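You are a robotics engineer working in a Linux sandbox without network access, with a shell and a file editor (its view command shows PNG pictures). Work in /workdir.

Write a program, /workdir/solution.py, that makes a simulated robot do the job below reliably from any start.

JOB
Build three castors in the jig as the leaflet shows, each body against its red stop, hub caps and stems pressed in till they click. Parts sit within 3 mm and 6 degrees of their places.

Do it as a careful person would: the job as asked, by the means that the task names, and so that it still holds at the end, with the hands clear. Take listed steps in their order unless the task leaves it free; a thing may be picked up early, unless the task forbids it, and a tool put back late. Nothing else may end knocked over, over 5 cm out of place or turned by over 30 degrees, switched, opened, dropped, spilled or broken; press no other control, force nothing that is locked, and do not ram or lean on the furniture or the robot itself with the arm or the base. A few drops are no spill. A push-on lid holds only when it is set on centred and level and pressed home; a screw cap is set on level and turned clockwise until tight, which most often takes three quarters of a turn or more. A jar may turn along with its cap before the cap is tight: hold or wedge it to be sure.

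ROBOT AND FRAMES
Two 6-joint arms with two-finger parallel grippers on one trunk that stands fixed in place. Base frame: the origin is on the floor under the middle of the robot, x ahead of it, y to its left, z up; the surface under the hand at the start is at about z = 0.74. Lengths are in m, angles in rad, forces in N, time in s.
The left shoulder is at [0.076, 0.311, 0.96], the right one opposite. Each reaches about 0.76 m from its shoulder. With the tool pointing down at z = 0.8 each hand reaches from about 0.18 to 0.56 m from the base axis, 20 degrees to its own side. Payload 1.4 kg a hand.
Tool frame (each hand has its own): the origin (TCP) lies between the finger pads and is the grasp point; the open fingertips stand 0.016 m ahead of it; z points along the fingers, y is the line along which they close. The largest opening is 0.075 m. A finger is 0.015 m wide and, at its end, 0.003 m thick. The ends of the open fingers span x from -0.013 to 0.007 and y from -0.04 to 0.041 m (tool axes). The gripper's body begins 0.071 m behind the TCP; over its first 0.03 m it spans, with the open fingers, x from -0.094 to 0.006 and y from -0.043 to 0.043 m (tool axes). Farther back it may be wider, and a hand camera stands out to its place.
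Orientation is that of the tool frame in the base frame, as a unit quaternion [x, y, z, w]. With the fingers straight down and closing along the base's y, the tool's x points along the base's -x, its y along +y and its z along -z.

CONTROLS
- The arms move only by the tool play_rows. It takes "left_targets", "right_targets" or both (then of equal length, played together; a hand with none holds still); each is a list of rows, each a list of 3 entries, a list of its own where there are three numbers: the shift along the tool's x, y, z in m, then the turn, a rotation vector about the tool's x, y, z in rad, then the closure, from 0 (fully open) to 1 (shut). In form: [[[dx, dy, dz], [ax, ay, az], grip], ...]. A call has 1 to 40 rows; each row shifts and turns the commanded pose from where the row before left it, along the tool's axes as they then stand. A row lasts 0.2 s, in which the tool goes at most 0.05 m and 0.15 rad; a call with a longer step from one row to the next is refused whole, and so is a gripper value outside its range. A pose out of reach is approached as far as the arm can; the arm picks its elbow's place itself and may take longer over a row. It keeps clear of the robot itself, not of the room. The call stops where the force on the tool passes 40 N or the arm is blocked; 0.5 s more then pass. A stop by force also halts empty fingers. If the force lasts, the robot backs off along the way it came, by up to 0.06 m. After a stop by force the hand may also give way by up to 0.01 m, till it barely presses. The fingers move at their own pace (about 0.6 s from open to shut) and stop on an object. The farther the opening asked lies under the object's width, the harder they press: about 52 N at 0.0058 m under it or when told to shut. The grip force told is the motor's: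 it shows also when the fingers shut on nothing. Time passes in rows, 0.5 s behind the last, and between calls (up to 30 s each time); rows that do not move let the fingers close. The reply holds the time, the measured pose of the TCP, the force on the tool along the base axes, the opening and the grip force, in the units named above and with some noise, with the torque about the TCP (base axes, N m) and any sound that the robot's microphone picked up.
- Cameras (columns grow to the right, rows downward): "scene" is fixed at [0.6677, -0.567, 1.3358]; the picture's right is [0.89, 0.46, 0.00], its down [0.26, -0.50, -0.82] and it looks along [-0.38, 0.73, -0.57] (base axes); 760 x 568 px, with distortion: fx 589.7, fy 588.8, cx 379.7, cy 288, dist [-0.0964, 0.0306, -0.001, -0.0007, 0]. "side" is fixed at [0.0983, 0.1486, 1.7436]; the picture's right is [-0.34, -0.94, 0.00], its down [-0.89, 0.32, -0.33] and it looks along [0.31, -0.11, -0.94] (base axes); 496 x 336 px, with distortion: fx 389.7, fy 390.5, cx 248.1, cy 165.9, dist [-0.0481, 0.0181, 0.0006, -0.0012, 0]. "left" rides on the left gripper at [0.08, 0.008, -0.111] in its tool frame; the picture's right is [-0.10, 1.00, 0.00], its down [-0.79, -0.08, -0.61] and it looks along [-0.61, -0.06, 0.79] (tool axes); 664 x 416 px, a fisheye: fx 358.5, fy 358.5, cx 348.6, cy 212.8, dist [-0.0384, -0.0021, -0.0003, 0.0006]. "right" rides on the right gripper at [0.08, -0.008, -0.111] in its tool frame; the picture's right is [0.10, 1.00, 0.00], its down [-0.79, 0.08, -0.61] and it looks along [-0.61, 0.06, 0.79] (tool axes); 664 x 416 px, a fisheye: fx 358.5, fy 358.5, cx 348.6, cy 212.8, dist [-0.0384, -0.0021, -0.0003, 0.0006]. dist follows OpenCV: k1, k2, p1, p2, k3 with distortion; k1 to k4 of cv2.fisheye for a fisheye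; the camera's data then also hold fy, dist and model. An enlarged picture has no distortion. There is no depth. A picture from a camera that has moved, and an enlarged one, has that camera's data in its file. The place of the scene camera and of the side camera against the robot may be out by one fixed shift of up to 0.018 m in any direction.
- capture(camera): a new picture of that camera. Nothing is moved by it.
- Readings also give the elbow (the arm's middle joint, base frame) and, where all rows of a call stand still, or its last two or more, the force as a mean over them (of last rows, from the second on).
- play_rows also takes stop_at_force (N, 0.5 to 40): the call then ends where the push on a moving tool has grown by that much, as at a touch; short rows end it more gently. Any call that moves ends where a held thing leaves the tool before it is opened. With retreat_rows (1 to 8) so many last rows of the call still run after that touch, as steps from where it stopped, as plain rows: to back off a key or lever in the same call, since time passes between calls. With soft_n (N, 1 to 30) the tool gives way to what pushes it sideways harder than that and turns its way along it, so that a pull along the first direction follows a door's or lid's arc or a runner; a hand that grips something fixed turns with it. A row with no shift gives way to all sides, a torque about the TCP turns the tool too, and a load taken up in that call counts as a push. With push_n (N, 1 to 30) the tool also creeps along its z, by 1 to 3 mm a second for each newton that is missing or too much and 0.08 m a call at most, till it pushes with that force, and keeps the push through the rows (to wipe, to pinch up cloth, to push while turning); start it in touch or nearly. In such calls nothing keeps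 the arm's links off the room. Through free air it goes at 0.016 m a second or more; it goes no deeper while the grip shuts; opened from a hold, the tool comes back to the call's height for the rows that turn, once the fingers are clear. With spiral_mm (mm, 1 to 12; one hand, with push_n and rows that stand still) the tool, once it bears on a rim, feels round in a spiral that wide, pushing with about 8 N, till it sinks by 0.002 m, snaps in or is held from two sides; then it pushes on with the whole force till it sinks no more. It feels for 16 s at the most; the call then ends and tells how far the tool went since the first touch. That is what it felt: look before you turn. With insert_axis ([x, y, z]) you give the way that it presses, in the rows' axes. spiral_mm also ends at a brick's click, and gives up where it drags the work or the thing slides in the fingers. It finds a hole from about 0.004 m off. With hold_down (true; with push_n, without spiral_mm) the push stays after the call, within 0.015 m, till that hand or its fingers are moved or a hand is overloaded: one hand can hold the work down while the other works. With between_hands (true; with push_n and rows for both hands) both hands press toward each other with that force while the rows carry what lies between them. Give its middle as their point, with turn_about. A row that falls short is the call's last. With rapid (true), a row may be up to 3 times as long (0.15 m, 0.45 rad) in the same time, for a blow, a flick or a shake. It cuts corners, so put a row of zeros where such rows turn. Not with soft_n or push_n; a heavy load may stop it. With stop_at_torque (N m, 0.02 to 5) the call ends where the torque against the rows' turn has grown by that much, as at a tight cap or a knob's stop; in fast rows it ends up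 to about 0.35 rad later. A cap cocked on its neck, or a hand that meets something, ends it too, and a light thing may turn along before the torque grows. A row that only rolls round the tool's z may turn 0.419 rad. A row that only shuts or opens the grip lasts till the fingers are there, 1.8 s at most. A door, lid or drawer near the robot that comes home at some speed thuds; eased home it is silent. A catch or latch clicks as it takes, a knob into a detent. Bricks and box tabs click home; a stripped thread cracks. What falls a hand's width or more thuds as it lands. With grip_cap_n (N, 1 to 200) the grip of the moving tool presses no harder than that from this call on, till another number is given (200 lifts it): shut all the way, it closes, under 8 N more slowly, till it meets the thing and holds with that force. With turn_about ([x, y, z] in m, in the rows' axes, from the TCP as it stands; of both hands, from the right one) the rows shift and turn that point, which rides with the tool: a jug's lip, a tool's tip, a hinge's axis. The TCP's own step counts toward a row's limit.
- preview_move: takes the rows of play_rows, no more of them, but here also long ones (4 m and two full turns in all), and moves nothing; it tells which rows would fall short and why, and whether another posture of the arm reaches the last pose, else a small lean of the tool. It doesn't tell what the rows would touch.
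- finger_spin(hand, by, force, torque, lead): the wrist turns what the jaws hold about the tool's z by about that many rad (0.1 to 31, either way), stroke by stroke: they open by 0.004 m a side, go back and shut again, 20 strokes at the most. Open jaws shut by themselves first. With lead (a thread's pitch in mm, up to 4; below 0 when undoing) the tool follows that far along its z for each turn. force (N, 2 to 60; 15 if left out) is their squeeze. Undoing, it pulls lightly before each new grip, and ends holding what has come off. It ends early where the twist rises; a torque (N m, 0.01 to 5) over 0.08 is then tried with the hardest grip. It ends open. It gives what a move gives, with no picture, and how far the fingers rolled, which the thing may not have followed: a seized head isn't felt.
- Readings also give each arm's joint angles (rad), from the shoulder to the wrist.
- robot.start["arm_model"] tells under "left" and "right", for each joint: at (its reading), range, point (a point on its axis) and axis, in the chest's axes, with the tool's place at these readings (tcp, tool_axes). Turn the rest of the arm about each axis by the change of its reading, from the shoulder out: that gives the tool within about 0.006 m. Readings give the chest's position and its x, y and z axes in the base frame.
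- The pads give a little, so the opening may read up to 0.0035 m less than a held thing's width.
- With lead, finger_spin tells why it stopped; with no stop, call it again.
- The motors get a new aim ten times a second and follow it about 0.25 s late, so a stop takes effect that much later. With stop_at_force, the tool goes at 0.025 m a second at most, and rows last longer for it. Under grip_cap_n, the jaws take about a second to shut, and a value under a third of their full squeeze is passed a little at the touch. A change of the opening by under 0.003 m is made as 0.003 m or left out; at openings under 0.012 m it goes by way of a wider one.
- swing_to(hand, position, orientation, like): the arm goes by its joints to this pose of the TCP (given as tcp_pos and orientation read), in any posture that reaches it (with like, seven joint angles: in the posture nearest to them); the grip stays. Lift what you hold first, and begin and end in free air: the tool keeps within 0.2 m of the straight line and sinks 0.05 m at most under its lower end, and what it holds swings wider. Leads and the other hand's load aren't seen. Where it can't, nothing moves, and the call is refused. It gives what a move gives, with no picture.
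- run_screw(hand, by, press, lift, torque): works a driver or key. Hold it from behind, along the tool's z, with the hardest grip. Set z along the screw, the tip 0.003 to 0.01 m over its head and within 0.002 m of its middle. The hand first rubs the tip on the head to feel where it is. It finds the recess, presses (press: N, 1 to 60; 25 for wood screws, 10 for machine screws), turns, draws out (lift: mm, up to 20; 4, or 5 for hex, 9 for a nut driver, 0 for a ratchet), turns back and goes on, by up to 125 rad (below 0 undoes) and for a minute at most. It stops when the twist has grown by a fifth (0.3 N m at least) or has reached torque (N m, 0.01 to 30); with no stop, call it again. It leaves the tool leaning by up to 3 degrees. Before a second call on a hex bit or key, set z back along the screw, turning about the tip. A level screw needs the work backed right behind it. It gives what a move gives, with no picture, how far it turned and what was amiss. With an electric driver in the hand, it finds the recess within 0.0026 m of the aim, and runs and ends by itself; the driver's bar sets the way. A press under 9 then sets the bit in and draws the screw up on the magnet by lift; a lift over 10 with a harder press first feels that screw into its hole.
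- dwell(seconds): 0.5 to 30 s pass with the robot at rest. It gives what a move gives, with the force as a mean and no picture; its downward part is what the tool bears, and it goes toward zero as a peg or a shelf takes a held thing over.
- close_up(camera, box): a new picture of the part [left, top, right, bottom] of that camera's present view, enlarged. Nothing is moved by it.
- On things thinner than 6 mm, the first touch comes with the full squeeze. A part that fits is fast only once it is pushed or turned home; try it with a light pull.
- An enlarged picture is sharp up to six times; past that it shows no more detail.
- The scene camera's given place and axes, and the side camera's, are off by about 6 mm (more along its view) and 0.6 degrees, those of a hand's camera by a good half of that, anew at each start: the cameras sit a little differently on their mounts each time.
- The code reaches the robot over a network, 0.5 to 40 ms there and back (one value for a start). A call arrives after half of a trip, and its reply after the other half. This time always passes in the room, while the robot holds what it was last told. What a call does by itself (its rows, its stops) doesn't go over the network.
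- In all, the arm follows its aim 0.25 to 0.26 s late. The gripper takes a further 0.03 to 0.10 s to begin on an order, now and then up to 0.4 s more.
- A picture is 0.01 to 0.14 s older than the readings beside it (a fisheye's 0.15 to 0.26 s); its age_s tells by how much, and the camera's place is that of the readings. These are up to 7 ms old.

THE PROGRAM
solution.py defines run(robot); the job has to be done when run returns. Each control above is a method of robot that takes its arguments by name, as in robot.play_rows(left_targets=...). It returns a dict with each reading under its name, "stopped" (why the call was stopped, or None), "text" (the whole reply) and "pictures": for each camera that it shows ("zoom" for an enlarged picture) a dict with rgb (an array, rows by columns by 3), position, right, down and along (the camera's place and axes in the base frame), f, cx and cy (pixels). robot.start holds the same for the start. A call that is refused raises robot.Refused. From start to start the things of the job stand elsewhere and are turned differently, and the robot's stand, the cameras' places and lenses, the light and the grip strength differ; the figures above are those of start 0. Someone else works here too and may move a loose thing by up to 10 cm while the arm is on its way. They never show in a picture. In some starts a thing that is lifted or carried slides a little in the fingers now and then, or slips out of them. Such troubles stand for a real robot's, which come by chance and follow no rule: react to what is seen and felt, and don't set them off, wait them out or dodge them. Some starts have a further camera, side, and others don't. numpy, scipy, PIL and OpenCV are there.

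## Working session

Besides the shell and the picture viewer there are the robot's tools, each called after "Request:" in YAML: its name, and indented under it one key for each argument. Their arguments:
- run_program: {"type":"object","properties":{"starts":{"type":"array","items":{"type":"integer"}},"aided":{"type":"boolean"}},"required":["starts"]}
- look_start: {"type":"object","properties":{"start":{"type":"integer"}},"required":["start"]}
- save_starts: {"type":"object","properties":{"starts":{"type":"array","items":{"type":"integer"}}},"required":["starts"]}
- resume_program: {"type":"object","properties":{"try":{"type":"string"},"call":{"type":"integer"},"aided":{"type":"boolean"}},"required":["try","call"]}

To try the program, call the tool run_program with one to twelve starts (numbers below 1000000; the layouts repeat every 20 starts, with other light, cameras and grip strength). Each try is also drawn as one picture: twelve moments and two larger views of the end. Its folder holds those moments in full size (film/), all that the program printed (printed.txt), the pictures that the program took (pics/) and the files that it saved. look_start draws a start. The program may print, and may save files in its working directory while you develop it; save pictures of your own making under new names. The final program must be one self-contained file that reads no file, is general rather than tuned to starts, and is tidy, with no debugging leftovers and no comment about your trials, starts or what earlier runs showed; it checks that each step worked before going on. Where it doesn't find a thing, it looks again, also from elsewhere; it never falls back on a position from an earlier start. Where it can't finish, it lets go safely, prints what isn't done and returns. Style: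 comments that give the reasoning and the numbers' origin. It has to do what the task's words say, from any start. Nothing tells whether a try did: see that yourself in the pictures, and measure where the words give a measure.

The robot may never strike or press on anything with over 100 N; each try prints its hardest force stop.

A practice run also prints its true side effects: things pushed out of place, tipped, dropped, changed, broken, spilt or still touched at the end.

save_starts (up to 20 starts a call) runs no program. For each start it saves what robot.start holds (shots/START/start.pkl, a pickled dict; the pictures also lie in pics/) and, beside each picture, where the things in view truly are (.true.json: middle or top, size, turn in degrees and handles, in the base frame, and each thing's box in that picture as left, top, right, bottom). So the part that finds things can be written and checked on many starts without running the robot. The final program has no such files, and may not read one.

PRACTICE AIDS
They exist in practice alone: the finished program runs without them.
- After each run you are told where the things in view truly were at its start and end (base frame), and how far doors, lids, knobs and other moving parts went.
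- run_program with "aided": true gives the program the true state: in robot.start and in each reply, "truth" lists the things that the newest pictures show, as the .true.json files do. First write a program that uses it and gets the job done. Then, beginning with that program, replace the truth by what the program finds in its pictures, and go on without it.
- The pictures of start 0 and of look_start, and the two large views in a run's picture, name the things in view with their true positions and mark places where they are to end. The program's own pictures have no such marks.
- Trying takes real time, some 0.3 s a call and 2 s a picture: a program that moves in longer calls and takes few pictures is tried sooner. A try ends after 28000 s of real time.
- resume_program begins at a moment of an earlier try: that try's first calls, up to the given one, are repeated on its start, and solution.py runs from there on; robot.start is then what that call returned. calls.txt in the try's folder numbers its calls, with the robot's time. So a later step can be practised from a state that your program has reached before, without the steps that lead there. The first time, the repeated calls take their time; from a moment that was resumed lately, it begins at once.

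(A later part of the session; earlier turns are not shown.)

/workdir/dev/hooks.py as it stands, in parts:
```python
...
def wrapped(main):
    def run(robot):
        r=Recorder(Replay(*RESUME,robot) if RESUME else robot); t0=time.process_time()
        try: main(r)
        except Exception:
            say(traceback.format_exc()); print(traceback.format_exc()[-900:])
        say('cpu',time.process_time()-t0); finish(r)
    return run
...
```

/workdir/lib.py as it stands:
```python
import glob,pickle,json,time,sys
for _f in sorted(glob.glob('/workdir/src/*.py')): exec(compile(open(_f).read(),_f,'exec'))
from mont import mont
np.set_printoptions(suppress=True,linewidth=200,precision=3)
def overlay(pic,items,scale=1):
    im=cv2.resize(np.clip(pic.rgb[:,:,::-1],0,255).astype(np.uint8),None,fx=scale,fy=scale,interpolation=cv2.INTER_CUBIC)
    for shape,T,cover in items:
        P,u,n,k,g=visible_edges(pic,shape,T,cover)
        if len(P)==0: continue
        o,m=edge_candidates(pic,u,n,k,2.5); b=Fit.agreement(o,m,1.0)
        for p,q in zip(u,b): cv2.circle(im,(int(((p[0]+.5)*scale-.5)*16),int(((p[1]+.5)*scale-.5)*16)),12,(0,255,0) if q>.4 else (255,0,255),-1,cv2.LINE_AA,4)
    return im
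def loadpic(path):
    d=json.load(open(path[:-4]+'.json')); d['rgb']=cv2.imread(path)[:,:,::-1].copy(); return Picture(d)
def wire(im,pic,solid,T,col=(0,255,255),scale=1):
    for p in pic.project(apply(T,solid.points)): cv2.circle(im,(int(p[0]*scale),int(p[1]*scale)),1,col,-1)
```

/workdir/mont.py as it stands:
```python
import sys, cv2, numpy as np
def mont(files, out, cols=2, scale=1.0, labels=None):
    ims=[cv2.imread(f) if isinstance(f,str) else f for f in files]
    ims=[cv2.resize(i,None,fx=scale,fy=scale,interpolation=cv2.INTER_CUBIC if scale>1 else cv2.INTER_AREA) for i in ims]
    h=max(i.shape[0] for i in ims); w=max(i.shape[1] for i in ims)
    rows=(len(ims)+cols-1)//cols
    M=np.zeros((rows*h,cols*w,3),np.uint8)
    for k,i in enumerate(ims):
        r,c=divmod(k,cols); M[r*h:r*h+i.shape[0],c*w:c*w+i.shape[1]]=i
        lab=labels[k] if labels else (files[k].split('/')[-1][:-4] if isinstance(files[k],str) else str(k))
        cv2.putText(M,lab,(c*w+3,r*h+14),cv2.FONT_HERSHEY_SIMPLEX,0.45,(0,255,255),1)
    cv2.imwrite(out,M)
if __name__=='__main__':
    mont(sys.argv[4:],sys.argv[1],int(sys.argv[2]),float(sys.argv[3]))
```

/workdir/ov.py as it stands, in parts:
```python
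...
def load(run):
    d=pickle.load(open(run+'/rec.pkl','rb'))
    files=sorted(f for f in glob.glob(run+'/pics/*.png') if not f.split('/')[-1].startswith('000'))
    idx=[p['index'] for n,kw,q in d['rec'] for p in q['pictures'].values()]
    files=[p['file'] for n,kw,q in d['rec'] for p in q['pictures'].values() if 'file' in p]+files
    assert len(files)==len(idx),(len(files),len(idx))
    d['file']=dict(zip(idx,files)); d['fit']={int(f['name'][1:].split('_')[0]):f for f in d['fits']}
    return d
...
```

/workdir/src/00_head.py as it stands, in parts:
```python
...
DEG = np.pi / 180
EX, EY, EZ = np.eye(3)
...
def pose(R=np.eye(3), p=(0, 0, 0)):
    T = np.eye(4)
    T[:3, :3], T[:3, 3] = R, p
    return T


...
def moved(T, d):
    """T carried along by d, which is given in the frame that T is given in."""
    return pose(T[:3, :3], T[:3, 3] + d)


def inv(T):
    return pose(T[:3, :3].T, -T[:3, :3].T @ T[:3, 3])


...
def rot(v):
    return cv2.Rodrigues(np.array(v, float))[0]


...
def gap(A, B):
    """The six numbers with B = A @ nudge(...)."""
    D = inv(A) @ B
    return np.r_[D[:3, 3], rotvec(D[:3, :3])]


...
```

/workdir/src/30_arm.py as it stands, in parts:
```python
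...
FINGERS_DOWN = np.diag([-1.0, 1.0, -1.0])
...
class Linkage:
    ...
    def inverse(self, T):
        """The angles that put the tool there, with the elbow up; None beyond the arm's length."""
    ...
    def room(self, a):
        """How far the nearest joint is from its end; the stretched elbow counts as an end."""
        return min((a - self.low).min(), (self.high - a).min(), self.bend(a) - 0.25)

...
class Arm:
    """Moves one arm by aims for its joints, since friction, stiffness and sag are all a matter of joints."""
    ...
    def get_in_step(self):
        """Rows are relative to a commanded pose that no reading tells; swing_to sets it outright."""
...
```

```bash
cd /workdir && cat src/20_vision.py src/45_finding.py src/25_search.py; cat dev/hooks.py dev/x0.py build.sh lg.sh ov.py
```

```text
# ---------------------------------------------------------------- pictures

class Picture:
    def __init__(self, data):
        self.rgb = np.asarray(data['rgb'], np.float32)
        self.height, self.width = self.rgb.shape[:2]
        self.read_pose = pose(nearest_rotation(np.column_stack([data[k] for k in ('right', 'down', 'along')])),
                              data['position'])
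        self.f = np.array([data['f'], data.get('fy', data['f'])])
        self.centre = np.array([data['cx'], data['cy']])
        self.model, self.k = data.get('model'), data.get('dist')

    def project(self, P):
        """Pixels of points given in the camera's frame (right, down, along)."""
        x, y, z, k = P[..., 0], P[..., 1], P[..., 2], self.k
        if self.model == 'fisheye':
            r = np.hypot(x, y) + 1e-12
            t = np.minimum(np.arctan2(r, z), 1.6)
            s = t * (1 + t**2 * (k[0] + t**2 * (k[1] + t**2 * (k[2] + t**2 * k[3])))) / r
            x, y = x * s, y * s
        else:
            x, y = x / np.maximum(z, MM), y / np.maximum(z, MM)
            if self.model == 'radial':
                r2 = x * x + y * y
                s = 1 + r2 * (k[0] + r2 * (k[1] + r2 * k[4]))
                x, y = (x * s + 2 * k[2] * x * y + k[3] * (r2 + 2 * x * x),
                        y * s + k[2] * (r2 + 2 * y * y) + 2 * k[3] * x * y)
        return np.stack([x, y], -1) * self.f + self.centre

    def rays(self, pixels):
        m = (np.asarray(pixels, float) - self.centre) / self.f
        guess = m.copy()
        for _ in range(10):
            if self.model == 'fisheye':
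                t = np.linalg.norm(guess, axis=-1, keepdims=True)
                ray = np.concatenate([unit(guess) * np.sin(t), np.cos(t)], -1)
            else:
                ray = np.concatenate([guess, np.ones_like(guess[..., :1])], -1)
            guess += m - (self.project(ray) - self.centre) / self.f
        return unit(ray)

    def shows(self, P, border=4):
        u = self.project(P)
        inside = ((u >= border) & (u < [self.width - border, self.height - border])).all(-1)
        # The fisheye's image circle ends about 61 degrees off its axis.
        return inside & (unit(P)[..., 2] > np.cos(60 * DEG))

    def sample(self, pixels):
        grid = np.ascontiguousarray(pixels, np.float32)
        return cv2.remap(self.rgb, grid, None, cv2.INTER_LINEAR, borderMode=cv2.BORDER_REPLICATE)


def hidden(P, cover, margin=0.7 * MM):
    """Which points (camera frame) lie behind any of the (solid, pose in the camera frame) pairs."""
    out = np.zeros(len(P), bool)
    rays, depth = unit(P), np.linalg.norm(P, axis=1)
    for solid, T in cover:
        c, reach = apply(T, solid.middle), solid.radius + margin
        along = rays @ c
        near = ~out & (c @ c - along**2 < reach**2) & (along - reach < depth) & (along + reach > 0)
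        if near.any():
            back = inv(T)
            out[near] = solid.blocks(back[:3, 3], apply(back, P[near]), margin)
    return out


def visible_edges(picture, shape, T, cover, border=4):
    """The shape's edges in this picture: points, pixels, outward normals in the picture, kinds, groups."""
    eye = inv(T)[:3, 3]
    P, along, out, kind, group = shape.edges(eye, norm(eye) / picture.f[0] / MM)
    C = apply(T, P)
    keep = picture.shows(C, border)
    keep[keep] = ~hidden(C[keep], cover)
    P, C, along, out = P[keep], C[keep], along[keep] @ T[:3, :3].T, out[keep] @ T[:3, :3].T
    u = picture.project(C)
    tangent = unit(picture.project(C + 0.1 * MM * along) - u)
    normal = tangent[:, ::-1] * [-1, 1]
    normal *= np.where(((picture.project(C + 0.1 * MM * out) - u) * normal).sum(1) < 0, -1, 1)[:, None]
    return P, u, normal, kind[keep], group[keep]


def edge_candidates(picture, u, normal, kind, reach):
    """For each sample the few best colour steps along its normal: their offsets and merits (0 to 1)."""
    s = np.arange(-np.ceil(reach) - 3, np.ceil(reach) + 3.1, 0.5)
    line = u[:, None] + s[:, None] * normal[:, None]
    tangent = (normal[:, ::-1] * [-1, 1])[:, None]
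    colour = sum(picture.sample(line + k * tangent) for k in (-1.2, 0, 1.2)) / 3
    colour = cv2.GaussianBlur(colour, (9, 1), 1.2)
    # The place is taken from the plain slope, since that of the logarithm leans to the dark side.
    slope = np.linalg.norm(np.gradient(colour, axis=1), axis=2)
    log = np.log(colour + 10)
    step = np.roll(log, 4, 1) - np.roll(log, -4, 1)
    merit = np.where((kind == ANY)[:, None], np.abs(step).max(2), np.einsum('nkc,nc->nk', step, EDGE_WEIGHTS[kind]))
    before, after = np.roll(slope, 1, 1), np.roll(slope, -1, 1)
    peak = (slope >= before) & (slope > after) & (np.abs(s) <= reach)
    merit = np.where(peak, np.maximum(merit / EDGE_STEP[kind][:, None] - 0.2, 0), 0)
    offset = s + 0.25 * (before - after) / np.minimum(before - 2 * slope + after, -1e-6)
    best = np.argsort(-merit, axis=1)[:, :5]
    return np.take_along_axis(offset, best, 1), np.tanh(1.5 * np.take_along_axis(merit, best, 1))


class Fit:
    """A shape's pose in the camera's frame, fitted to the edges in pictures taken from one place.

    T is the pose, cov its covariance (own frame), count the number of edge samples that should
    show and share the part of them that is borne out by the pictures.
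    """

    def __init__(self, pictures, shape, guess, root, cover=()):
        self.pictures, self.shape, self.guess, self.root, self.cover = pictures, shape, guess, root, cover
        self.T, self.cov, self.count, self.share = guess, root @ root.T, 0, 0.0
        self.borne, self.groups = np.zeros(0), np.zeros(0, int)
        z = np.zeros(root.shape[1])
        doubt = np.eye(len(z))
        for stage in range(5):
            found = self.search(z, doubt, 2.5)
            if found is None:
                return
            J, offset, merit, blur = found
            starts = [(z, max(blur / 4, 1.0))]
            if blur > 2.5:
                # The pose is unsure by more than the edges lie apart: set out from the best of many tries.
                tries = np.random.default_rng(stage).normal(size=(300, len(z))) @ doubt.T * 1.2
                width = max(blur / 3, 1.5)
                few = slice(None, None, max(1, len(J) // 150))
                agreed = self.agreement(offset[few] - (tries @ J[few].T)[..., None], merit[few], width).sum(1)
                starts += [(z + tries[i], width) for i in np.argsort(-agreed)[:5]]
            results = [self.settle(J, offset + (J @ z)[:, None], merit, z0, width, max(0.6, blur / 8))
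                       for z0, width in starts]
            _, new, information = max(results, key=lambda r: r[0])
            step = np.abs(J @ (new - z)).max()
            z, doubt = new, doubt * min(0.4, 1.0 / blur if step < 4 else 0.4)
            if blur < 2.5 and step < 0.7:
                break
        found = self.search(z, doubt * 0, 2.5)
        if found is not None:
            self.T, self.cov = guess @ nudge(root @ z), root @ np.linalg.inv(information) @ root.T
            # The same without the guess, for what the pictures tell by themselves.
            self.own_cov = root @ np.linalg.inv(information - 0.999 * np.eye(len(z))) @ root.T
            self.borne = self.agreement(found[1], found[2], 1.0)
            self.count, self.share = len(self.borne), float(self.borne.mean())

    def __bool__(self):
        """Whether the thing is there: where it is not, grain and shadows bear out a third of its edges at most."""
        return self.count >= 20 and self.share > 0.42

    @staticmethod
    def agreement(residual, merit, width):
        return (merit * np.exp(-0.5 * (residual / width)**2)).max(-1)

    def search(self, z, doubt, least):
        T = self.guess @ nudge(self.root @ z)
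        parts, groups, blur = [], [], 0.0
        for picture in self.pictures:
            P, u, normal, kind, group = visible_edges(picture, self.shape, T, self.cover)
            if len(P) < 4:
                continue
            J = np.column_stack([((picture.project(apply(T @ nudge(e), P)) - u) * normal).sum(1)
                                 for e in np.eye(6) * 1e-5]) / 1e-5 @ self.root
            sd = np.percentile(np.linalg.norm(J @ doubt, axis=1), 80)
            parts.append((J, *edge_candidates(picture, u, normal, kind, min(least + 2.5 * sd, 45))))
            groups.append(group)
            blur = max(blur, min(sd, 18))
        if sum(map(len, groups)) < 12:
            return None
        self.groups = np.concatenate(groups)
        return (*[np.vstack(p) for p in zip(*parts)], blur)

    def settle(self, J, offset, merit, z, width, final):
        """Least squares in which each sample leans to its nearest good candidate, ever more narrowly."""
        # Neighbouring samples err alike, so all of them together count as 60 free ones at most.
        worth = min(1.0, 60 / len(J))
        for w in np.r_[np.geomspace(max(width, final), final, 6), final, final]:
            residual = offset - (J @ z)[:, None]
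            lean = merit * np.exp(-0.5 * (residual / (1.5 * w))**2)
            lean /= lean.sum(1, keepdims=True) + 0.15
            scale = worth / min(w, 1.5)**2
            information = scale * (J.T * lean.sum(1)) @ J + np.eye(len(z))
            z = z + np.linalg.solve(information, scale * J.T @ (lean * residual).sum(1) - z)
        score = worth * self.agreement(offset - (J @ z)[:, None], merit, 1.5 * final).sum() - 0.25 * z @ z
        return score, z, information


# ---------------------------------------------------------------- finding parts

CELL, TILE = 2.5 * MM, 24      # the search steps by a cell; a tile of cells shares one outline
SEARCHED = (-230 * MM, 240 * MM, -420 * MM, 360 * MM)     # up to the leaflet, and a strip of table round the board
ALL_ROUND = np.arange(0, 360, 6) * DEG
# The ways in which each part may rest and be turned, the usual ones first.
LIES = {AXLE: [(UPRIGHT, [0.0]), (AXLE_LYING, ALL_ROUND)],
        WHEEL: [(UPRIGHT, [0.0])],
        BODY: [(UPRIGHT, [0.0]), (UPRIGHT, ALL_ROUND)],
        CAP: [(UPRIGHT, [0.0])],
        STEM: [(CRADLED, [0.0])]}


def bare_logarithm(view):
    """The view's log colours, with NaN where the hand or a known thing is in the way."""
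    picture = view.pictures[0]
    mask = np.zeros(picture.rgb.shape[:2], np.uint8)
    for solid, T in view.cover():
        cv2.fillConvexPoly(mask, cv2.convexHull(picture.project(apply(T, solid.points)).astype(np.int32)), 1)
    log = cv2.GaussianBlur(np.log(picture.rgb + 10), (0, 0), 0.8)
    log[cv2.dilate(mask, np.ones((7, 7))) > 0] = np.nan
    return log


def outline_scores(view, log, shape, T, offsets):
    """For the shape at T, shifted by each offset: how much of its outline is in sight, and how well that shows."""
    picture, seen = view.pictures[0], inv(view.camera) @ T
    P, u, normal, kind, group = visible_edges(picture, shape, seen, [], border=-150)
    if len(P) < 12:
        return 0.0, 0.0
    few = np.linspace(0, len(P) - 1, min(len(P), 36)).astype(int)
    C, u, normal, kind, group = apply(seen, P[few]), u[few], normal[few], kind[few], group[few]
    slopes = np.stack([(picture.project(C + MM * axis) - u) / MM for axis in view.camera[:3, :3]])
    pixels = (u + (offsets @ slopes.reshape(3, -1)).reshape(len(offsets), -1, 2)).astype(np.float32)
    inside, outside = (cv2.remap(log, pixels + np.float32(side * normal), None, cv2.INTER_NEAREST, borderValue=[np.nan] * 3)
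                       for side in (-2, 2))
    step = inside - outside
    merit = np.where(kind == ANY, np.abs(step).max(2), np.einsum('nkc,kc->nk', step, EDGE_WEIGHTS[kind]))
    merit = np.tanh(1.5 * np.maximum(merit / EDGE_STEP[kind] - 0.2, 0))
    # Steel and rubber are grey: log red over blue is under 0.3 on them, 0.5 on the board and over 1 on cloth.
    tints = [np.abs(side[..., 0] - side[..., 2]) for side in (inside, outside)]
    merit *= np.where(kind == ANY, np.clip(2 - np.maximum(tints[0], tints[1] - 0.5) / 0.3, 0, 1), 1)
    sight, merit = np.isfinite(merit), np.nan_to_num(merit)
    # Any straight edge looks like a shank, so the ends have to show as well.
    shares = [(merit[:, part].sum(1) + 0.2) / (sight[:, part].sum(1) + 1) for part in (group == 0, group > 0) if part.any()]
    return sight.mean(1), sight.mean(1) * np.prod(shares, 0)**(1 / len(shares))


def likely_places(views, shape, lie, yaws, area):
    """(score, place) for the shape, the likeliest first, by how well its outline shows in all the views together."""
    x0, x1, y0, y1 = area
    grid = ground_grid(x0, x1, y0, y1, CELL, 0.0)
    grid[..., 2] = ground(grid)
    centring = shift(*-corners([(s, lie) for s in shape.solids]).mean(0)[:2], 0)
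    tiles = [np.s_[i:i + TILE, j:j + TILE] for i in range(0, grid.shape[0], TILE) for j in range(0, grid.shape[1], TILE)]
    # Beyond 0.42 m a pixel is more than a millimetre, and thin parts fade.
    near = [(view, bare_logarithm(view), [(tile, grid[tile].mean((0, 1))) for tile in tiles]) for view in views]
    near = [(view, log, [(tile, c) for tile, c in centres if norm(c - view.camera[:3, 3]) < 0.42
                         and view.pictures[0].shows(apply(inv(view.camera), c), -30)]) for view, log, centres in near]
    scores = []
    for yaw in yaws:
        sums = np.zeros((2, *grid.shape[:2]))
        for view, log, centres in near:
            own = np.zeros_like(sums)
            for tile, c in centres:
                found = outline_scores(view, log, shape, flat(*c, yaw) @ centring @ lie, (grid[tile] - c).reshape(-1, 3))
                for layer, values in zip(own, found):
                    layer[tile].flat = values * (0.3 / norm(c - view.camera[:3, 3]))**2
            # The views agree only to a cell or so.
            sums += [cv2.dilate(layer, np.ones((3, 3))) for layer in own]
        # Clutter fits any outline a little, wherever it is laid; a part stands out from its surroundings.
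        score = sums[1] / (sums[0] + 0.3)
        scores.append(score - 0.7 * cv2.blur(score, (13, 13)))
    scores = np.array(scores)
    best = scores.max(0)
    return [(best[i, j], flat(*grid[i, j], yaws[scores[:, i, j].argmax()]) @ centring)
            for i, j in peaks(best, 10, 7) if best[i, j] > 0.2]


def clearness(fits):
    """How well these fits bear a thing out, as a whole and in its least clear feature."""
    fits = [fit for fit in fits if fit.count >= 20]
    if not fits:
        return 0.0
    borne, groups = np.concatenate([fit.borne for fit in fits]), np.concatenate([fit.groups for fit in fits])
    return min([borne.mean()] + [1.6 * borne[groups == g].mean() for g in set(groups) if (groups == g).sum() > 7])


def candidates(bench, views, shape, lie, yaws, area):
    """(clearness, thing) for what may be such a part and is not yet known, the clearest first."""
    taken = [item for t in bench.standing() for item in t.solids()] + [(s, np.eye(4)) for s in JIG.rings + JIG.solids[1:]]
    found = []
    for score, place in likely_places(views, shape, lie, yaws, area):
        thing = Thing(shape, place, lie)
        if clearance(thing.solids(), taken, 0.0) > -2 * MM:
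            ranges = [norm(view.camera[:3, 3] - place[:3, 3]) for view in views]
            fits = [views[i].resting(thing, 2.5 * MM) for i in np.argsort(ranges)[::-1] if ranges[i] < 0.45]
            found.append((score, clearness(fits), thing))
            note('candidate', shape.name, score, clearness(fits), thing.T[:3, 3].round(3) * 1e3, heading(thing.place()[:3, 0]) / DEG)  # DEV
    return [(clear, thing) for score, clear, thing in sorted(found, key=lambda f: -f[0] * f[1]) if clear > 0.3]

# ---------------------------------------------------------------- searching

TABLE_Z = 0.74    # in the base frame, as the task gives it; only the first search leans on it


def ground_grid(x0, x1, y0, y1, step, z):
    x, y = np.meshgrid(np.arange(x0, x1, step), np.arange(y0, y1, step))
    return np.stack([x, y, np.full_like(x, z)], -1)


def peaks(score, count, apart):
    """Index pairs of the highest spots of a map, at least so many cells apart."""
    score, out = score.copy(), []
    for _ in range(count):
        i, j = np.unravel_index(np.argmax(score), score.shape)
        out.append((i, j))
        score[max(i - apart, 0):i + apart + 1, max(j - apart, 0):j + apart + 1] = -np.inf
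    return out


def find_jig(picture, camera, cover=()):
    """The best Fit of the jig anywhere in a picture whose camera is roughly at this base frame pose."""
    step = 3 * MM
    grid = ground_grid(0.1, 0.9, -0.55, 0.65, step, TABLE_Z + BOARD + PLATE + 6 * MM)
    P = apply(inv(camera), grid)
    colour = np.log(picture.sample(picture.project(P)) + 10)
    blue = np.clip(colour[..., 2] - colour[..., 0], 0, 1) * picture.shows(P)
    r = np.hypot(*np.mgrid[-14:15, -14:15]) * step / MM

    def mean(low, high):
        band = ((r >= low) & (r < high)).astype(np.float32)
        return cv2.filter2D(blue.astype(np.float32), -1, band / band.sum())

    # A nest is a blue ring, round a bare middle, on a bare plate; a blue floor has neither.
    ring = cv2.dilate(np.clip(mean(13, 28) - 0.75 * mean(33, 42) - 0.25 * mean(0, 8), 0, None), np.ones((3, 3)))
    yaws = np.arange(-90, 90, 4) * DEG
    rows = []
    for yaw in yaws:
        d = np.array([-np.sin(yaw), np.cos(yaw)]) * PITCH / step
        rows.append(sum(np.sqrt(cv2.warpAffine(ring, np.c_[np.eye(2), k * d], ring.shape[::-1])) for k in (-1, 0, 1)))
    rows = np.array(rows)
    fits = []
    for i, j in peaks(rows.max(0), 3, 12):
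        for about in (0, np.pi):
            guess = inv(camera) @ flat(*grid[i, j, :2], TABLE_Z + BOARD, yaws[rows[:, i, j].argmax()] + about)
            depth = np.r_[unit(inv(guess)[:3, 3]) * 15 * MM, 0, 0, 0]
            fits.append(Fit([picture], JIG, guess, np.c_[spread(3 * MM, 2.5 * DEG), depth], cover))
    return max(fits, key=lambda f: f.share**2 * f.count)

import pickle, time, traceback, os
np.set_printoptions(suppress=True, linewidth=200, precision=2)
LOG=[]; REC=[]; NPIC=[0]; OUT=os.environ.get('NOTE_DIR','.')
def say(*a):
    LOG.append('%3d '%len(REC)+' '.join(('%.2f'%x if isinstance(x,(float,np.floating)) else str(x)) for x in a))
def note(what,*a):
    if a and isinstance(a[0],View):
        view,fit=a[:2]; pic=fit.pictures[-1]; NPIC[0]+=1; name='o%03d_%s'%(NPIC[0],fit.shape.name)
        d=gap(fit.guess,fit.T)
        say('  ',what,name,'n',fit.count,'share',fit.share,'moved',d[:3]*1e3,d[3:]/DEG,*a[2:])
        FITS.append(dict(name=name,what=what,pics=[p.index for p in fit.pictures],guess=fit.guess,root=fit.root,T=fit.T,camera=view.camera,share=fit.share,
                         cover=[(SOLIDS.index(s) if s in SOLIDS else -1,T) for s,T in fit.cover]))
    else: say(what,*a)
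FITS=[]; RESUME=None
SOLIDS=[s for sh in (JIG,WHEEL,BODY,AXLE,CAP,STEM) for s in sh.solids]+JIG.rings+FINGERS[-1]+FINGERS[1]+PALM
_pi=Picture.__init__
def _init(self,data):
    _pi(self,data); self.index=data.get('index')
Picture.__init__=_init
class Recorder:
    def __init__(self,robot): self._r=robot; self.start=robot.start; self.Refused=robot.Refused
    def __getattr__(self,name):
        def call(**kw):
            r=getattr(self._r,name)(**kw)
            for p in (r.get('pictures') or {}).values(): p['index']=len(REC)+1
            q={k:v for k,v in r.items() if k not in('pictures',)}
            q['pictures']={c:{k:v for k,v in p.items() if k!='rgb'} for c,p in (r.get('pictures') or {}).items()}
            REC.append((name,kw,q))
            if r.get('stopped'): say('STOPPED',r['stopped'])
            for line in r['text'].split('\n'):
                if ':' not in line or not line.startswith(('left','right','time','chest')):
                    if name not in('capture','close_up') and line.strip(): say('TEXT',line[:200])
            return r
        return call
def finish(robot):
    open(OUT+'/log.txt','w').write('\n'.join(LOG)+'\n')
    pickle.dump(dict(start=robot.start,rec=REC,fits=FITS),open(OUT+'/rec.pkl','wb'))
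def wrapped(main):
    def run(robot):
        r=Recorder(Replay(*RESUME,robot) if RESUME else robot); t0=time.process_time()
        try: main(r)
        except Exception:
            say(traceback.format_exc()); print(traceback.format_exc()[-900:])
        say('cpu',time.process_time()-t0); finish(r)
    return run
class Reached(BaseException): pass
class Replay:
    """Serves the first calls from an earlier try's record, then hands over to the live robot."""
    def __init__(self,folder,upto=None,live=None,stop=False):
        import glob,json
        d=pickle.load(open(folder+'/rec.pkl','rb')); self.start=d['start']; self.rec=d['rec'][:upto]; self.i=0; self.live=live; self.stop=stop
        self.Refused=live.Refused if live is not None else RuntimeError
        self.files=iter(d.get('files') or sorted(f for f in glob.glob(folder+'/pics/*.png') if not f.split('/')[-1].startswith('000')))
    def __getattr__(self,name):
        def call(**kw):
            if self.i>=len(self.rec):
                if self.live is None: raise Reached()
                return getattr(self.live,name)(**kw)
            n,k,q=self.rec[self.i]; self.i+=1
            assert n==name,('replay',self.i,n,name)
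            q=dict(q); q['pictures']={c:dict(p,file=f,rgb=cv2.imread(f)[:,:,::-1].copy()) for (c,p),f in zip(q['pictures'].items(),self.files)}
            return q
        return call
main=run
run=wrapped(main)
#!/bin/sh
# build.sh [experiment]  |  build.sh final
if [ "$1" = final ]; then cat src/*.py | grep -v '# DEV$' > solution.py
else cat src/*.py dev/hooks.py dev/$1.py > solution.py; fi
python3 -m py_compile solution.py
#!/bin/sh
# lg.sh run : digest
grep -v ' jig o\| fit o\| held o\|candidate\|fingers o' runs/$1/log.txt | cut -c1-${2:-140}
"""ov.py run cols size fitnumber[:picindex]... -> tmp/ov.png"""
exec(open('/workdir/lib.py').read())
SOLIDS=[s for sh in (JIG,WHEEL,BODY,AXLE,CAP,STEM) for s in sh.solids]+JIG.rings+FINGERS[-1]+FINGERS[1]+PALM
SH={s.name:s for s in (JIG,WHEEL,BODY,AXLE,CAP,STEM,OPEN_FINGERS)}
def load(run):
    d=pickle.load(open(run+'/rec.pkl','rb'))
    files=sorted(f for f in glob.glob(run+'/pics/*.png') if not f.split('/')[-1].startswith('000'))
    idx=[p['index'] for n,kw,q in d['rec'] for p in q['pictures'].values()]
    files=[p['file'] for n,kw,q in d['rec'] for p in q['pictures'].values() if 'file' in p]+files
    assert len(files)==len(idx),(len(files),len(idx))
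    d['file']=dict(zip(idx,files)); d['fit']={int(f['name'][1:].split('_')[0]):f for f in d['fits']}
    return d
def cover_of(f): return [(SOLIDS[i],T) for i,T in f['cover'] if i>=0]
def shape_of(f): return SH[f['name'].split('_')[1]]
def refit(d,k): f=d['fit'][k]; return Fit([loadpic(d['file'][i]) for i in f['pics']],shape_of(f),f['guess'],f['root'],cover_of(f))
if __name__=='__main__':
    d=load(sys.argv[1]); ims=[]; labs=[]; size=int(sys.argv[3])
    for a in sys.argv[4:]:
        raw=a.endswith('r'); a=a.rstrip('r'); k,*p=a.split(':'); f=d['fit'][int(k)]
        pic=loadpic(d['file'][f['pics'][int(p[0]) if p else -1]])
        im=overlay(pic,[] if raw else [(shape_of(f),f['T'],cover_of(f))],size/max(pic.rgb.shape[:2]))
        ims.append(im); labs.append('%s %.2f'%(f['name'],f['share']))
    mont(ims,'tmp/ov.png',int(sys.argv[2]),1,labs)
```

```bash
cd /workdir && sed -n '/^18[0-9] /,/^23[0-9] /p' runs/022_start29/log.txt | cut -c1-170 | head -70; ls runs/022_start29
```

```text
180 shut 0.05 25.70
183    jig o269_jig n 80 share 0.83 moved [-0.14 -1.46  0.49] [-0.16 -0.02 -0.17]
184    jig o270_jig n 134 share 0.74 moved [ 0.3  -0.1   0.05] [-0.06 -0.02 -0.03]
184    held o271_wheel n 258 share 0.57 moved [0.1  0.05 3.45] [ 0.09 -0.43  0.  ]
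184    fit o272_axle n 134 share 0.71 moved [-0.42 -0.06 -0.16] [-0.1   0.16 -0.  ]
184 bearer [ 0.73 89.77 10.04] -0.01
186    jig o273_jig n 69 share 0.74 moved [ 0.22 -1.28  0.45] [-0.2  -0.06 -0.12]
186    held o274_wheel n 144 share 0.66 moved [-0.06  0.    0.11] [ 0.02 -0.01  0.  ]
186 line up ahead 3.02 miss [-0.26  0.23  0.  ] askew 0.08
187 tried [ 0. -0.  0.] 0 5.75 [ 0.21 -0.1  -2.68]
188 home -3.96 [ 0.05  0.   -2.48]
192    jig o275_jig n 101 share 0.73 moved [ 0.44 -0.6   0.23] [-0.16 -0.07 -0.03]
193    jig o276_jig n 221 share 0.57 moved [0.19 0.19 0.2 ] [ 0.02  0.15 -0.09]
193    fit o277_wheel n 211 share 0.60 moved [ 0.07 -0.17  0.07] [0.3  0.04 0.  ]
193 sitting wheel 0.60 [ 0.07 -0.17  0.07] 0.30 0.00
193    fit o278_wheel n 211 share 0.60 moved [ 0.09 -0.22  0.02] [0.23 0.02 0.01]
193    fit o279_axle n 98 share 0.73 moved [-1.01  0.23  0.27] [-0.19  0.11  0.  ]
193 DONE wheel 2 325.50
193 ways body 0 [(np.float64(1.0), 'left'), (np.float64(0.6), 'left'), (np.float64(0.6), 'left')]
195    jig o280_jig n 151 share 0.78 moved [ 0.29 -1.62  0.28] [-0.16 -0.13 -0.08]
195    fit o281_body n 119 share 0.96 moved [ 0.78  0.45 -0.51] [0.25 0.27 0.3 ]
196    jig o282_jig n 151 share 0.78 moved [-0.03 -0.05  0.  ] [-0.03 -0.03  0.04]
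196    fit o283_body n 300 share 0.74 moved [-0.54  0.5   0.28] [0.35 0.55 0.01]
198    jig o284_jig n 86 share 0.68 moved [ 0.03 -1.56  0.51] [-0.02 -0.2  -0.16]
198    fit o285_body n 110 share 0.89 moved [ 0.7  -0.41  0.16] [0.1  0.5  0.19]
198 pick miss [  0.85  -1.27 -23.41] [-0.07 -0.39 -0.13]
200    jig o286_jig n 90 share 0.71 moved [ 0.58 -1.03  0.08] [-0.01  0.03 -0.08]
200    fit o287_body n 177 share 0.80 moved [-1.01 -0.22  0.29] [ 0.21  0.46 -0.38]
200 pick miss [ -1.36   2.76 -25.7 ] [-0.71  0.23  0.44]
202    jig o288_jig n 90 share 0.71 moved [ 0.78 -0.66  0.38] [-0.   -0.02 -0.04]
202    fit o289_body n 177 share 0.81 moved [-0.03 -0.02  0.23] [0.22 0.42 0.05]
202 pick miss [ -0.82   2.14 -26.14] [-1.22  0.49  0.59]
204    jig o290_jig n 89 share 0.68 moved [1.03 0.03 0.5 ] [-0.   -0.08  0.06]
204    fit o291_body n 177 share 0.79 moved [ 0.12 -0.02  0.24] [0.21 0.36 0.04]
204 pick miss [ -0.75   2.09 -27.13] [-1.7   0.69  0.76]
206 shut 0.00 43.90
208 TROUBLE Lost('a body is not where it was')
210    jig o292_jig n 160 share 0.88 moved [ 0.25  0.77 -0.29] [-0.04  0.01  0.16]
212    jig o293_jig n 129 share 0.87 moved [ 0.21  1.24 -0.58] [-0.07  0.05  0.21]
212    fit o294_body n 128 share 0.92 moved [-2.7   1.57  0.05] [-0.21 -0.01 -0.32]
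212    fit o295_body n 120 share 0.91 moved [ 0.26 -0.35 -0.45] [-0.03 -0.03  0.54]
212 candidate body 0.59 0.92 [-100. -200.   -0.] 0.23
212 ways body 0 [(np.float64(1.0), 'left'), (np.float64(0.6), 'left'), (np.float64(0.6), 'left')]
214    jig o296_jig n 157 share 0.81 moved [ 0.39 -1.28 -0.1 ] [-0.14 -0.05 -0.08]
214    fit o297_body n 140 share 0.90 moved [-0.05  0.62 -0.18] [ 0.12  0.44 -0.29]
215    jig o298_jig n 158 share 0.81 moved [ 0.11  0.07 -0.07] [0.   0.02 0.03]
215    fit o299_body n 355 share 0.70 moved [-0.46  0.3   0.55] [0.26 0.6  0.07]
217    jig o300_jig n 89 share 0.67 moved [-0.01 -0.92  0.46] [ 0.07 -0.04 -0.1 ]
217    fit o301_body n 176 share 0.80 moved [ 0.63 -0.39  0.34] [0.18 0.58 0.01]
217 pick miss [ -0.22   1.73 -25.16] [-0.65  0.26  0.05]
219    jig o302_jig n 90 share 0.70 moved [0.45 0.48 0.51] [ 0.03 -0.07  0.12]
219    fit o303_body n 115 share 0.84 moved [-0.18 -0.05  0.34] [0.1  0.59 0.02]
219 pick miss [  0.25   1.94 -25.91] [-1.16  0.49  0.27]
221    jig o304_jig n 88 share 0.72 moved [0.6  1.02 0.51] [ 0.06 -0.06  0.18]
221    fit o305_body n 108 share 0.91 moved [0.65 0.08 0.07] [0.13 0.43 0.25]
221 pick miss [  0.22   1.18 -26.71] [-1.7   0.63  0.28]
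223    jig o306_jig n 87 share 0.71 moved [0.72 0.43 0.93] [ 0.09 -0.17  0.07]
223    fit o307_body n 109 share 0.91 moved [0.33 0.21 0.09] [0.12 0.44 0.08]
223 pick miss [ -0.83  -0.2  -25.59] [-1.87  0.69  0.38]
225 shut 0.00 43.50
227 TROUBLE Lost('a body is not where it was')
229    jig o308_jig n 166 share 0.90 moved [ 0.27  0.92 -0.14] [-0.03 -0.    0.19]
231    jig o309_jig n 129 share 0.87 moved [ 0.09  1.26 -0.36] [0.   0.05 0.18]
calls.txt
film
film.png
log.txt
pics
printed.txt
rec.pkl
solution.py
```

```bash
cd /workdir && python3 ov.py runs/022_start29 2 560 281:0r 283r 285r 289r && python3 - <<'E'
import pickle
d=pickle.load(open('/workdir/runs/022_start29/rec.pkl','rb'))
for i in range(192,207):
    n,k,q=d['rec'][i]
    print(i+1,n,q.get('left_tcp_pos'),q.get('left_opening'),q.get('left_force'),q.get('left_joint angles'))
E
```

```text
193 close_up None None None None
194 play_rows [0.2994, -0.0345, 0.8096] 0.0361 [0.5, 0.4, 0.7] [1.007, 0.604, 0.0, 1.726, 0.616, 1.92, 0.941]
195 capture None None None None
196 close_up None None None None
197 play_rows [0.2998, -0.0337, 0.7927] 0.0361 [0.2, 3.0, 0.2] [1.009, 0.651, 0.0, 1.723, 0.593, 1.93, 0.949]
198 close_up None None None None
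199 play_rows [0.3017, -0.0373, 0.7949] 0.0361 [-0.5, 1.0, 1.3] [1.009, 0.648, 0.0, 1.717, 0.586, 1.93, 0.949]
200 close_up None None None None
201 play_rows [0.3015, -0.0364, 0.7952] 0.0361 [0.4, -0.4, 2.4] [1.009, 0.637, 0.0, 1.737, 0.567, 1.93, 0.949]
202 close_up None None None None
203 play_rows [0.3021, -0.0359, 0.7959] 0.0361 [-0.2, -0.6, 1.2] [1.007, 0.627, 0.0, 1.751, 0.552, 1.93, 0.949]
204 close_up None None None None
205 play_rows [0.3012, -0.0358, 0.7944] 0.0269 [-1.1, 1.3, 1.3] [1.009, 0.632, 0.0, 1.752, 0.552, 1.932, 0.949]
206 play_rows [0.3012, -0.0354, 0.7927] 0.0 [-0.1, 0.3, 1.6] [1.009, 0.632, 0.0, 1.761, 0.539, 1.93, 0.951]
207 play_rows [0.3012, -0.0349, 0.7926] 0.0361 [-2.3, 2.7, 0.3] [1.009, 0.632, 0.0, 1.759, 0.541, 1.93, 0.949]
```

View /workdir/tmp/ov.png

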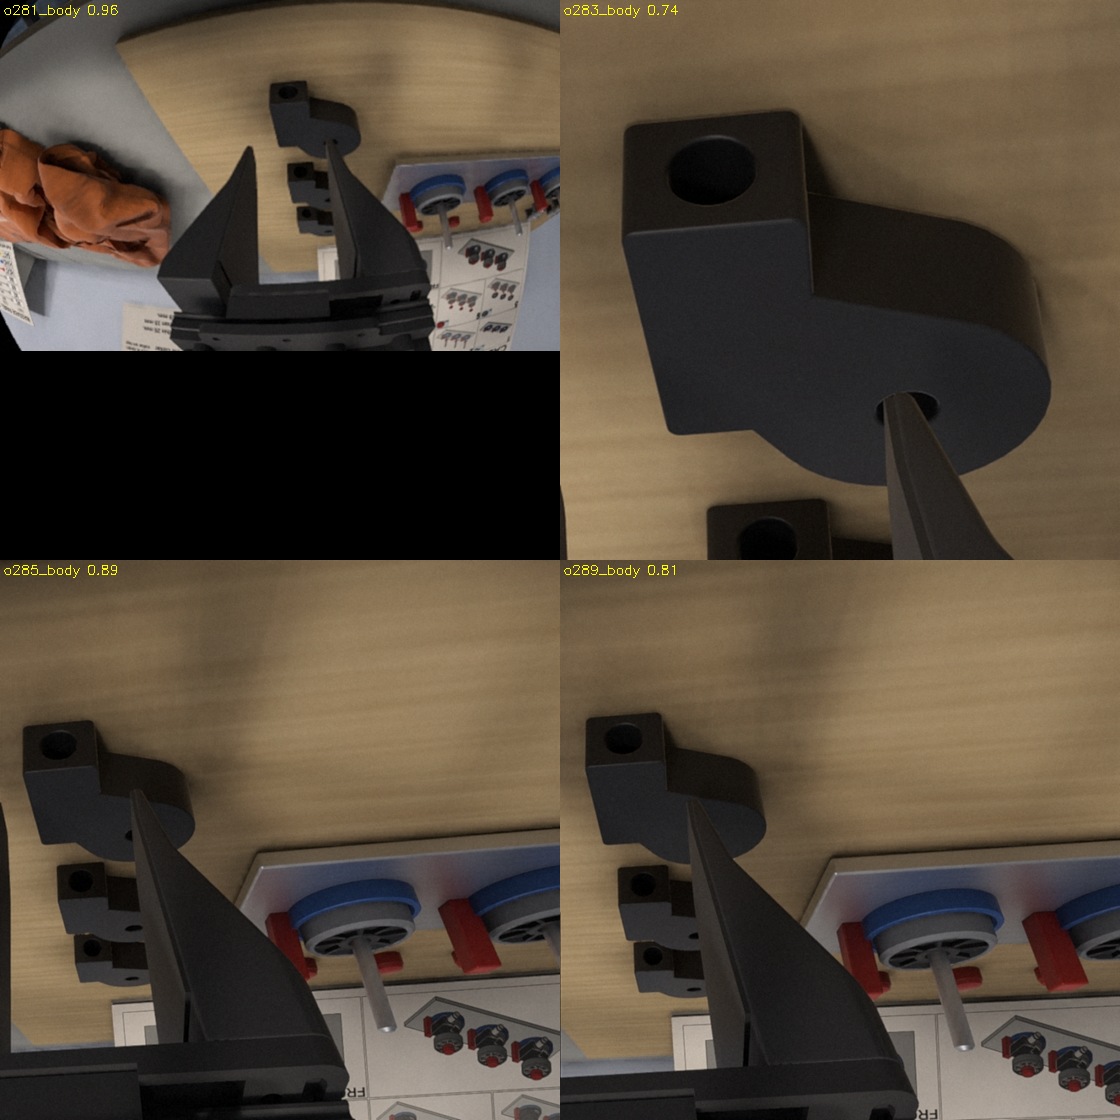

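```bash
cd /workdir && ls runs/022_start29/film && sed -n 190,200p runs/022_start29/calls.txt | cut -c1-220; python3 - <<'E'
import pickle
d=pickle.load(open('/workdir/runs/022_start29/rec.pkl','rb'))
print(d['rec'][196][2]['text']); print(d['rec'][196][2].keys())
E
cat lib.py | head -40; cat replay.py
```

```text
00_0s.png
01_53s.png
02_97s.png
03_166s.png
04_233s.png
05_372s.png
06_513s.png
07_755s.png
08_888s.png
09_1098s.png
10_1287s.png
11_1509s.png
190 323.0 s play_rows
191 325.5 s play_rows
192 325.5 s capture
193 325.5 s close_up
194 332.5 s play_rows
195 332.5 s capture
196 332.6 s close_up
197 334.4 s play_rows
198 334.4 s close_up
199 337.7 s play_rows
200 337.7 s close_up
time_s: 334.4
left_tcp_pos: [0.2998, -0.0337, 0.7927]
left_orientation: [0.014, 0.98, 0.028, 0.196]
left_force: [0.2, 3.0, 0.2]
left_ft_torque: [0.01, 0.01, -0.04]
left_opening: 0.0361
left_finger_force: 0.1
left_joint angles: [1.009, 0.651, 0.0, 1.723, 0.593, 1.93, 0.949]
left_elbow: [0.156, 0.1479, 1.1698]
left hand out of reach, approached as far as the arm can: row 6 (row 6: the arm would meet the robot's body; short by 0.009 m and 0.017 rad)
right_tcp_pos: [0.3222, -0.3558, 0.9824]
right_orientation: [0.104, 0.995, 0.001, 0.001]
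right_force: [0.3, 1.1, -0.6]
right_ft_torque: [-0.04, 0.01, -0.02]
right_opening: 0.0
right_finger_force: 40.1
right_joint angles: [-0.211, 0.15, 0.0, 1.655, 1.335, 1.569, -0.003]
right_elbow: [0.118, -0.312, 1.2209]
left joints allow a turn about the tool's z of: [3.142, -1.047]
chest position: [-0.0001, 0.0, 0.9601]
chest axes: [[1.0, 0.0, 0.0], [0.0, 1.0, 0.0], [0.0, 0.0, 1.0]]
dict_keys(['stopped', 'text', 'time_s', 'left_tcp_pos', 'left_orientation', 'left_force', 'left_ft_torque', 'left_opening', 'left_finger_force', 'left_joint angles', 'left_elbow', 'left hand out of reach, approached as far as the arm can', 'right_tcp_pos', 'right_orientation', 'right_force', 'right_ft_torque', 'right_opening', 'right_finger_force', 'right_joint angles', 'right_elbow', "left joints allow a turn about the tool's z of", 'chest position', 'chest axes', 'pictures'])
import glob,pickle,json,time,sys
for _f in sorted(glob.glob('/workdir/src/*.py')): exec(compile(open(_f).read(),_f,'exec'))
from mont import mont
np.set_printoptions(suppress=True,linewidth=200,precision=3)
def overlay(pic,items,scale=1):
    im=cv2.resize(np.clip(pic.rgb[:,:,::-1],0,255).astype(np.uint8),None,fx=scale,fy=scale,interpolation=cv2.INTER_CUBIC)
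    for shape,T,cover in items:
        P,u,n,k,g=visible_edges(pic,shape,T,cover)
        if len(P)==0: continue
        o,m=edge_candidates(pic,u,n,k,2.5); b=Fit.agreement(o,m,1.0)
        for p,q in zip(u,b): cv2.circle(im,(int(((p[0]+.5)*scale-.5)*16),int(((p[1]+.5)*scale-.5)*16)),12,(0,255,0) if q>.4 else (255,0,255),-1,cv2.LINE_AA,4)
    return im
def loadpic(path):
    d=json.load(open(path[:-4]+'.json')); d['rgb']=cv2.imread(path)[:,:,::-1].copy(); return Picture(d)
def wire(im,pic,solid,T,col=(0,255,255),scale=1):
    for p in pic.project(apply(T,solid.points)): cv2.circle(im,(int(p[0]*scale),int(p[1]*scale)),1,col,-1)
"""replay.py run [upto]: runs solution.py offline on a try's record"""
import sys,os
os.environ.setdefault('NOTE_DIR','/workdir/tmp')
exec(compile(open('/workdir/solution.py').read(),'solution.py','exec'))
r=Recorder(Replay(sys.argv[1],int(sys.argv[2]) if len(sys.argv)>2 else None))
try: main(r)
except Reached: say('end of record')
except Exception: say(traceback.format_exc())
finish(r)
```

View /workdir/runs/022_start29/film.png

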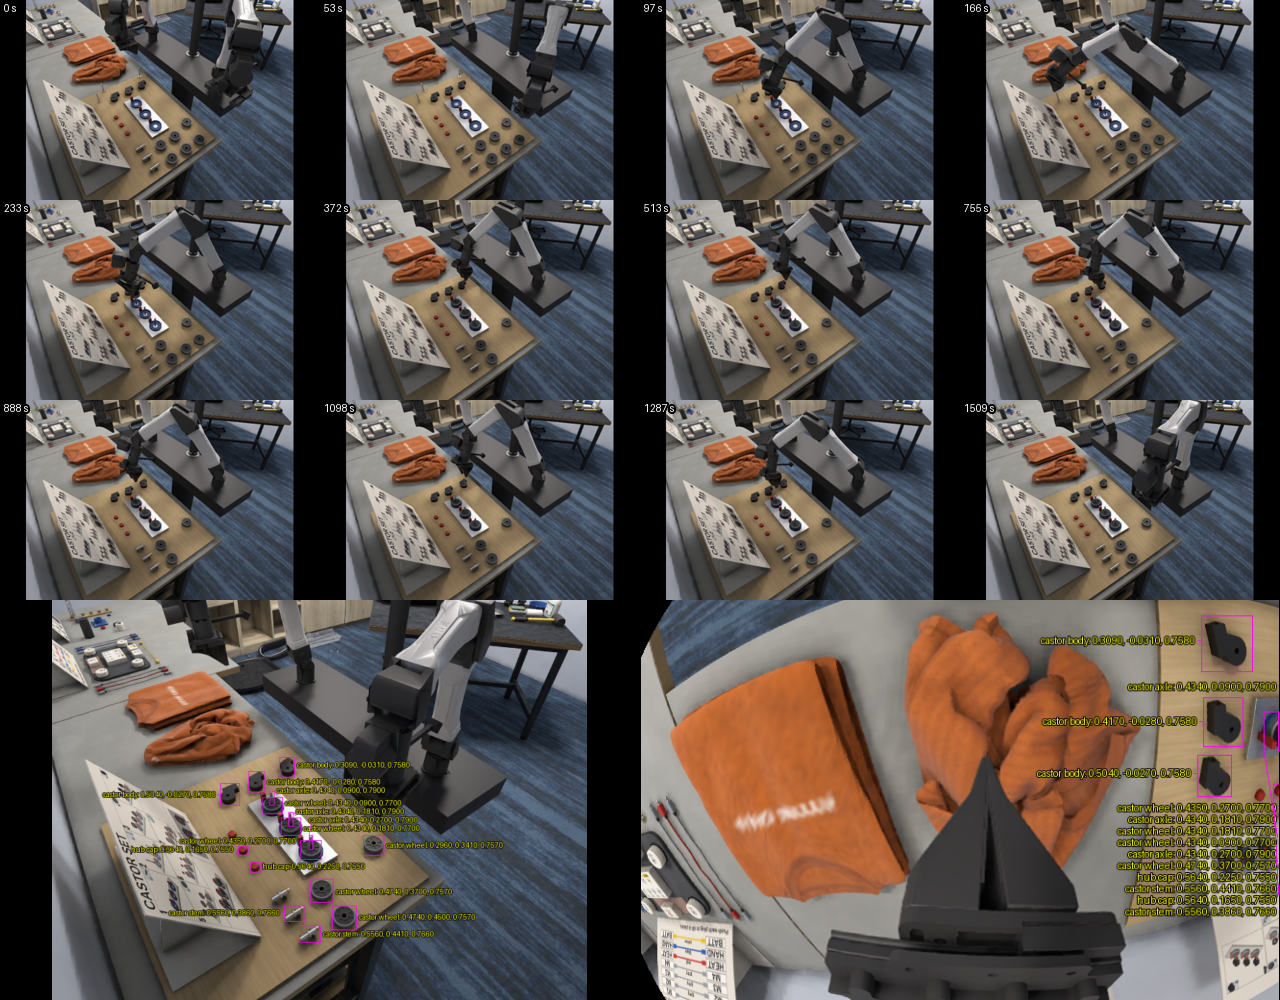

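```bash
cd /workdir && python3 - <<'E'
import pickle,glob,collections,re
keys=collections.Counter()
for f in sorted(glob.glob('runs/*/rec.pkl')):
    try: d=pickle.load(open(f,'rb'))
    except Exception as e: print(f,e); continue
    n=0
    for i,(nm,k,q) in enumerate(d['rec']):
        for l in q['text'].split('\n'):
            keys[re.sub(r'[-\d.]+','#',l.split(':')[0])]+=1
            if 'out of reach' in l:
                n+=1
                if n<4: print(f,i+1,l[50:220])
    if n: print(f,n)
for k,v in keys.most_common(): print(v,k)
E
```

```text
runs/022_start29/rec.pkl 197 rm can: row 6 (row 6: the arm would meet the robot's body; short by 0.009 m and 0.017 rad)
runs/022_start29/rec.pkl 308 rm can: row 1 (row 1: joint 4 at its end (1 is at the shoulder); short by 0.007 m and 0.017 rad)
runs/022_start29/rec.pkl 311 rm can: row 1 (row 1: joint 4 at its end (1 is at the shoulder); short by 0.024 m and 0.122 rad)
runs/022_start29/rec.pkl 7
3089 time_s
3089 left_tcp_pos
3089 left_orientation
3089 left_force
3089 left_ft_torque
3089 left_opening
3089 left_finger_force
3089 left_joint angles
3089 left_elbow
3089 right_tcp_pos
3089 right_orientation
3089 right_force
3089 right_ft_torque
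3089 right_opening
3089 right_finger_force
3089 right_joint angles
3089 right_elbow
3089 chest position
3089 chest axes
2926 left joints allow a turn about the tool's z of
788 # times; it has an f, cx and cy of its own
437 left_mean force
437 right_mean force
436 taken
116 right joints allow a turn about the tool's z of
10 heard
7 left hand out of reach, approached as far as the arm can
```

```bash
cd /workdir && cat > dev/x8.py <<'E'
def main(robot):
    arm=Arm(robot,'left',[]); arm.get_in_step()
    rng=np.random.default_rng(0); out=[]
    while len(out)<260:
        y,z=rng.uniform(-0.2,0.45),rng.uniform(0.75,0.98)
        R=rot(EZ*rng.uniform(-110,110)*DEG)@rot(-EY*rng.uniform(-25,55)*DEG)@FINGERS_DOWN
        A=inv(arm.chest)@pose(R,(0.42,y,z))
        path=[moved(A,-EX*0.007*k) for k in range(38)]
        aa=[arm.linkage.inverse(T) for T in path]
        ok=[a is not None and arm.linkage.room(a)>0.03 for a in aa]
        if not all(ok[:22]): continue
        path=path[:ok.index(False)] if False in ok else path
        path=[moved(pose(R,arm.command[:3,3]),EX*0.1),moved(A,EZ*0.06)]+path
        rows=[];C=arm.command
        for T in path:
            rows.append([*gap(C,T).reshape(2,3).tolist(),0.5]); C=T
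        r=robot._r.preview_move(left_targets=rows)
        out.append((path,r['text']))
        if len(out)<4: print(r['text'][:700],list(r))
    pickle.dump((out,robot.start['arm_model'],arm.chest),open('prev.pkl','wb'))
run=wrapped(main)
E
./build.sh x8
```

```text
(no output)
```

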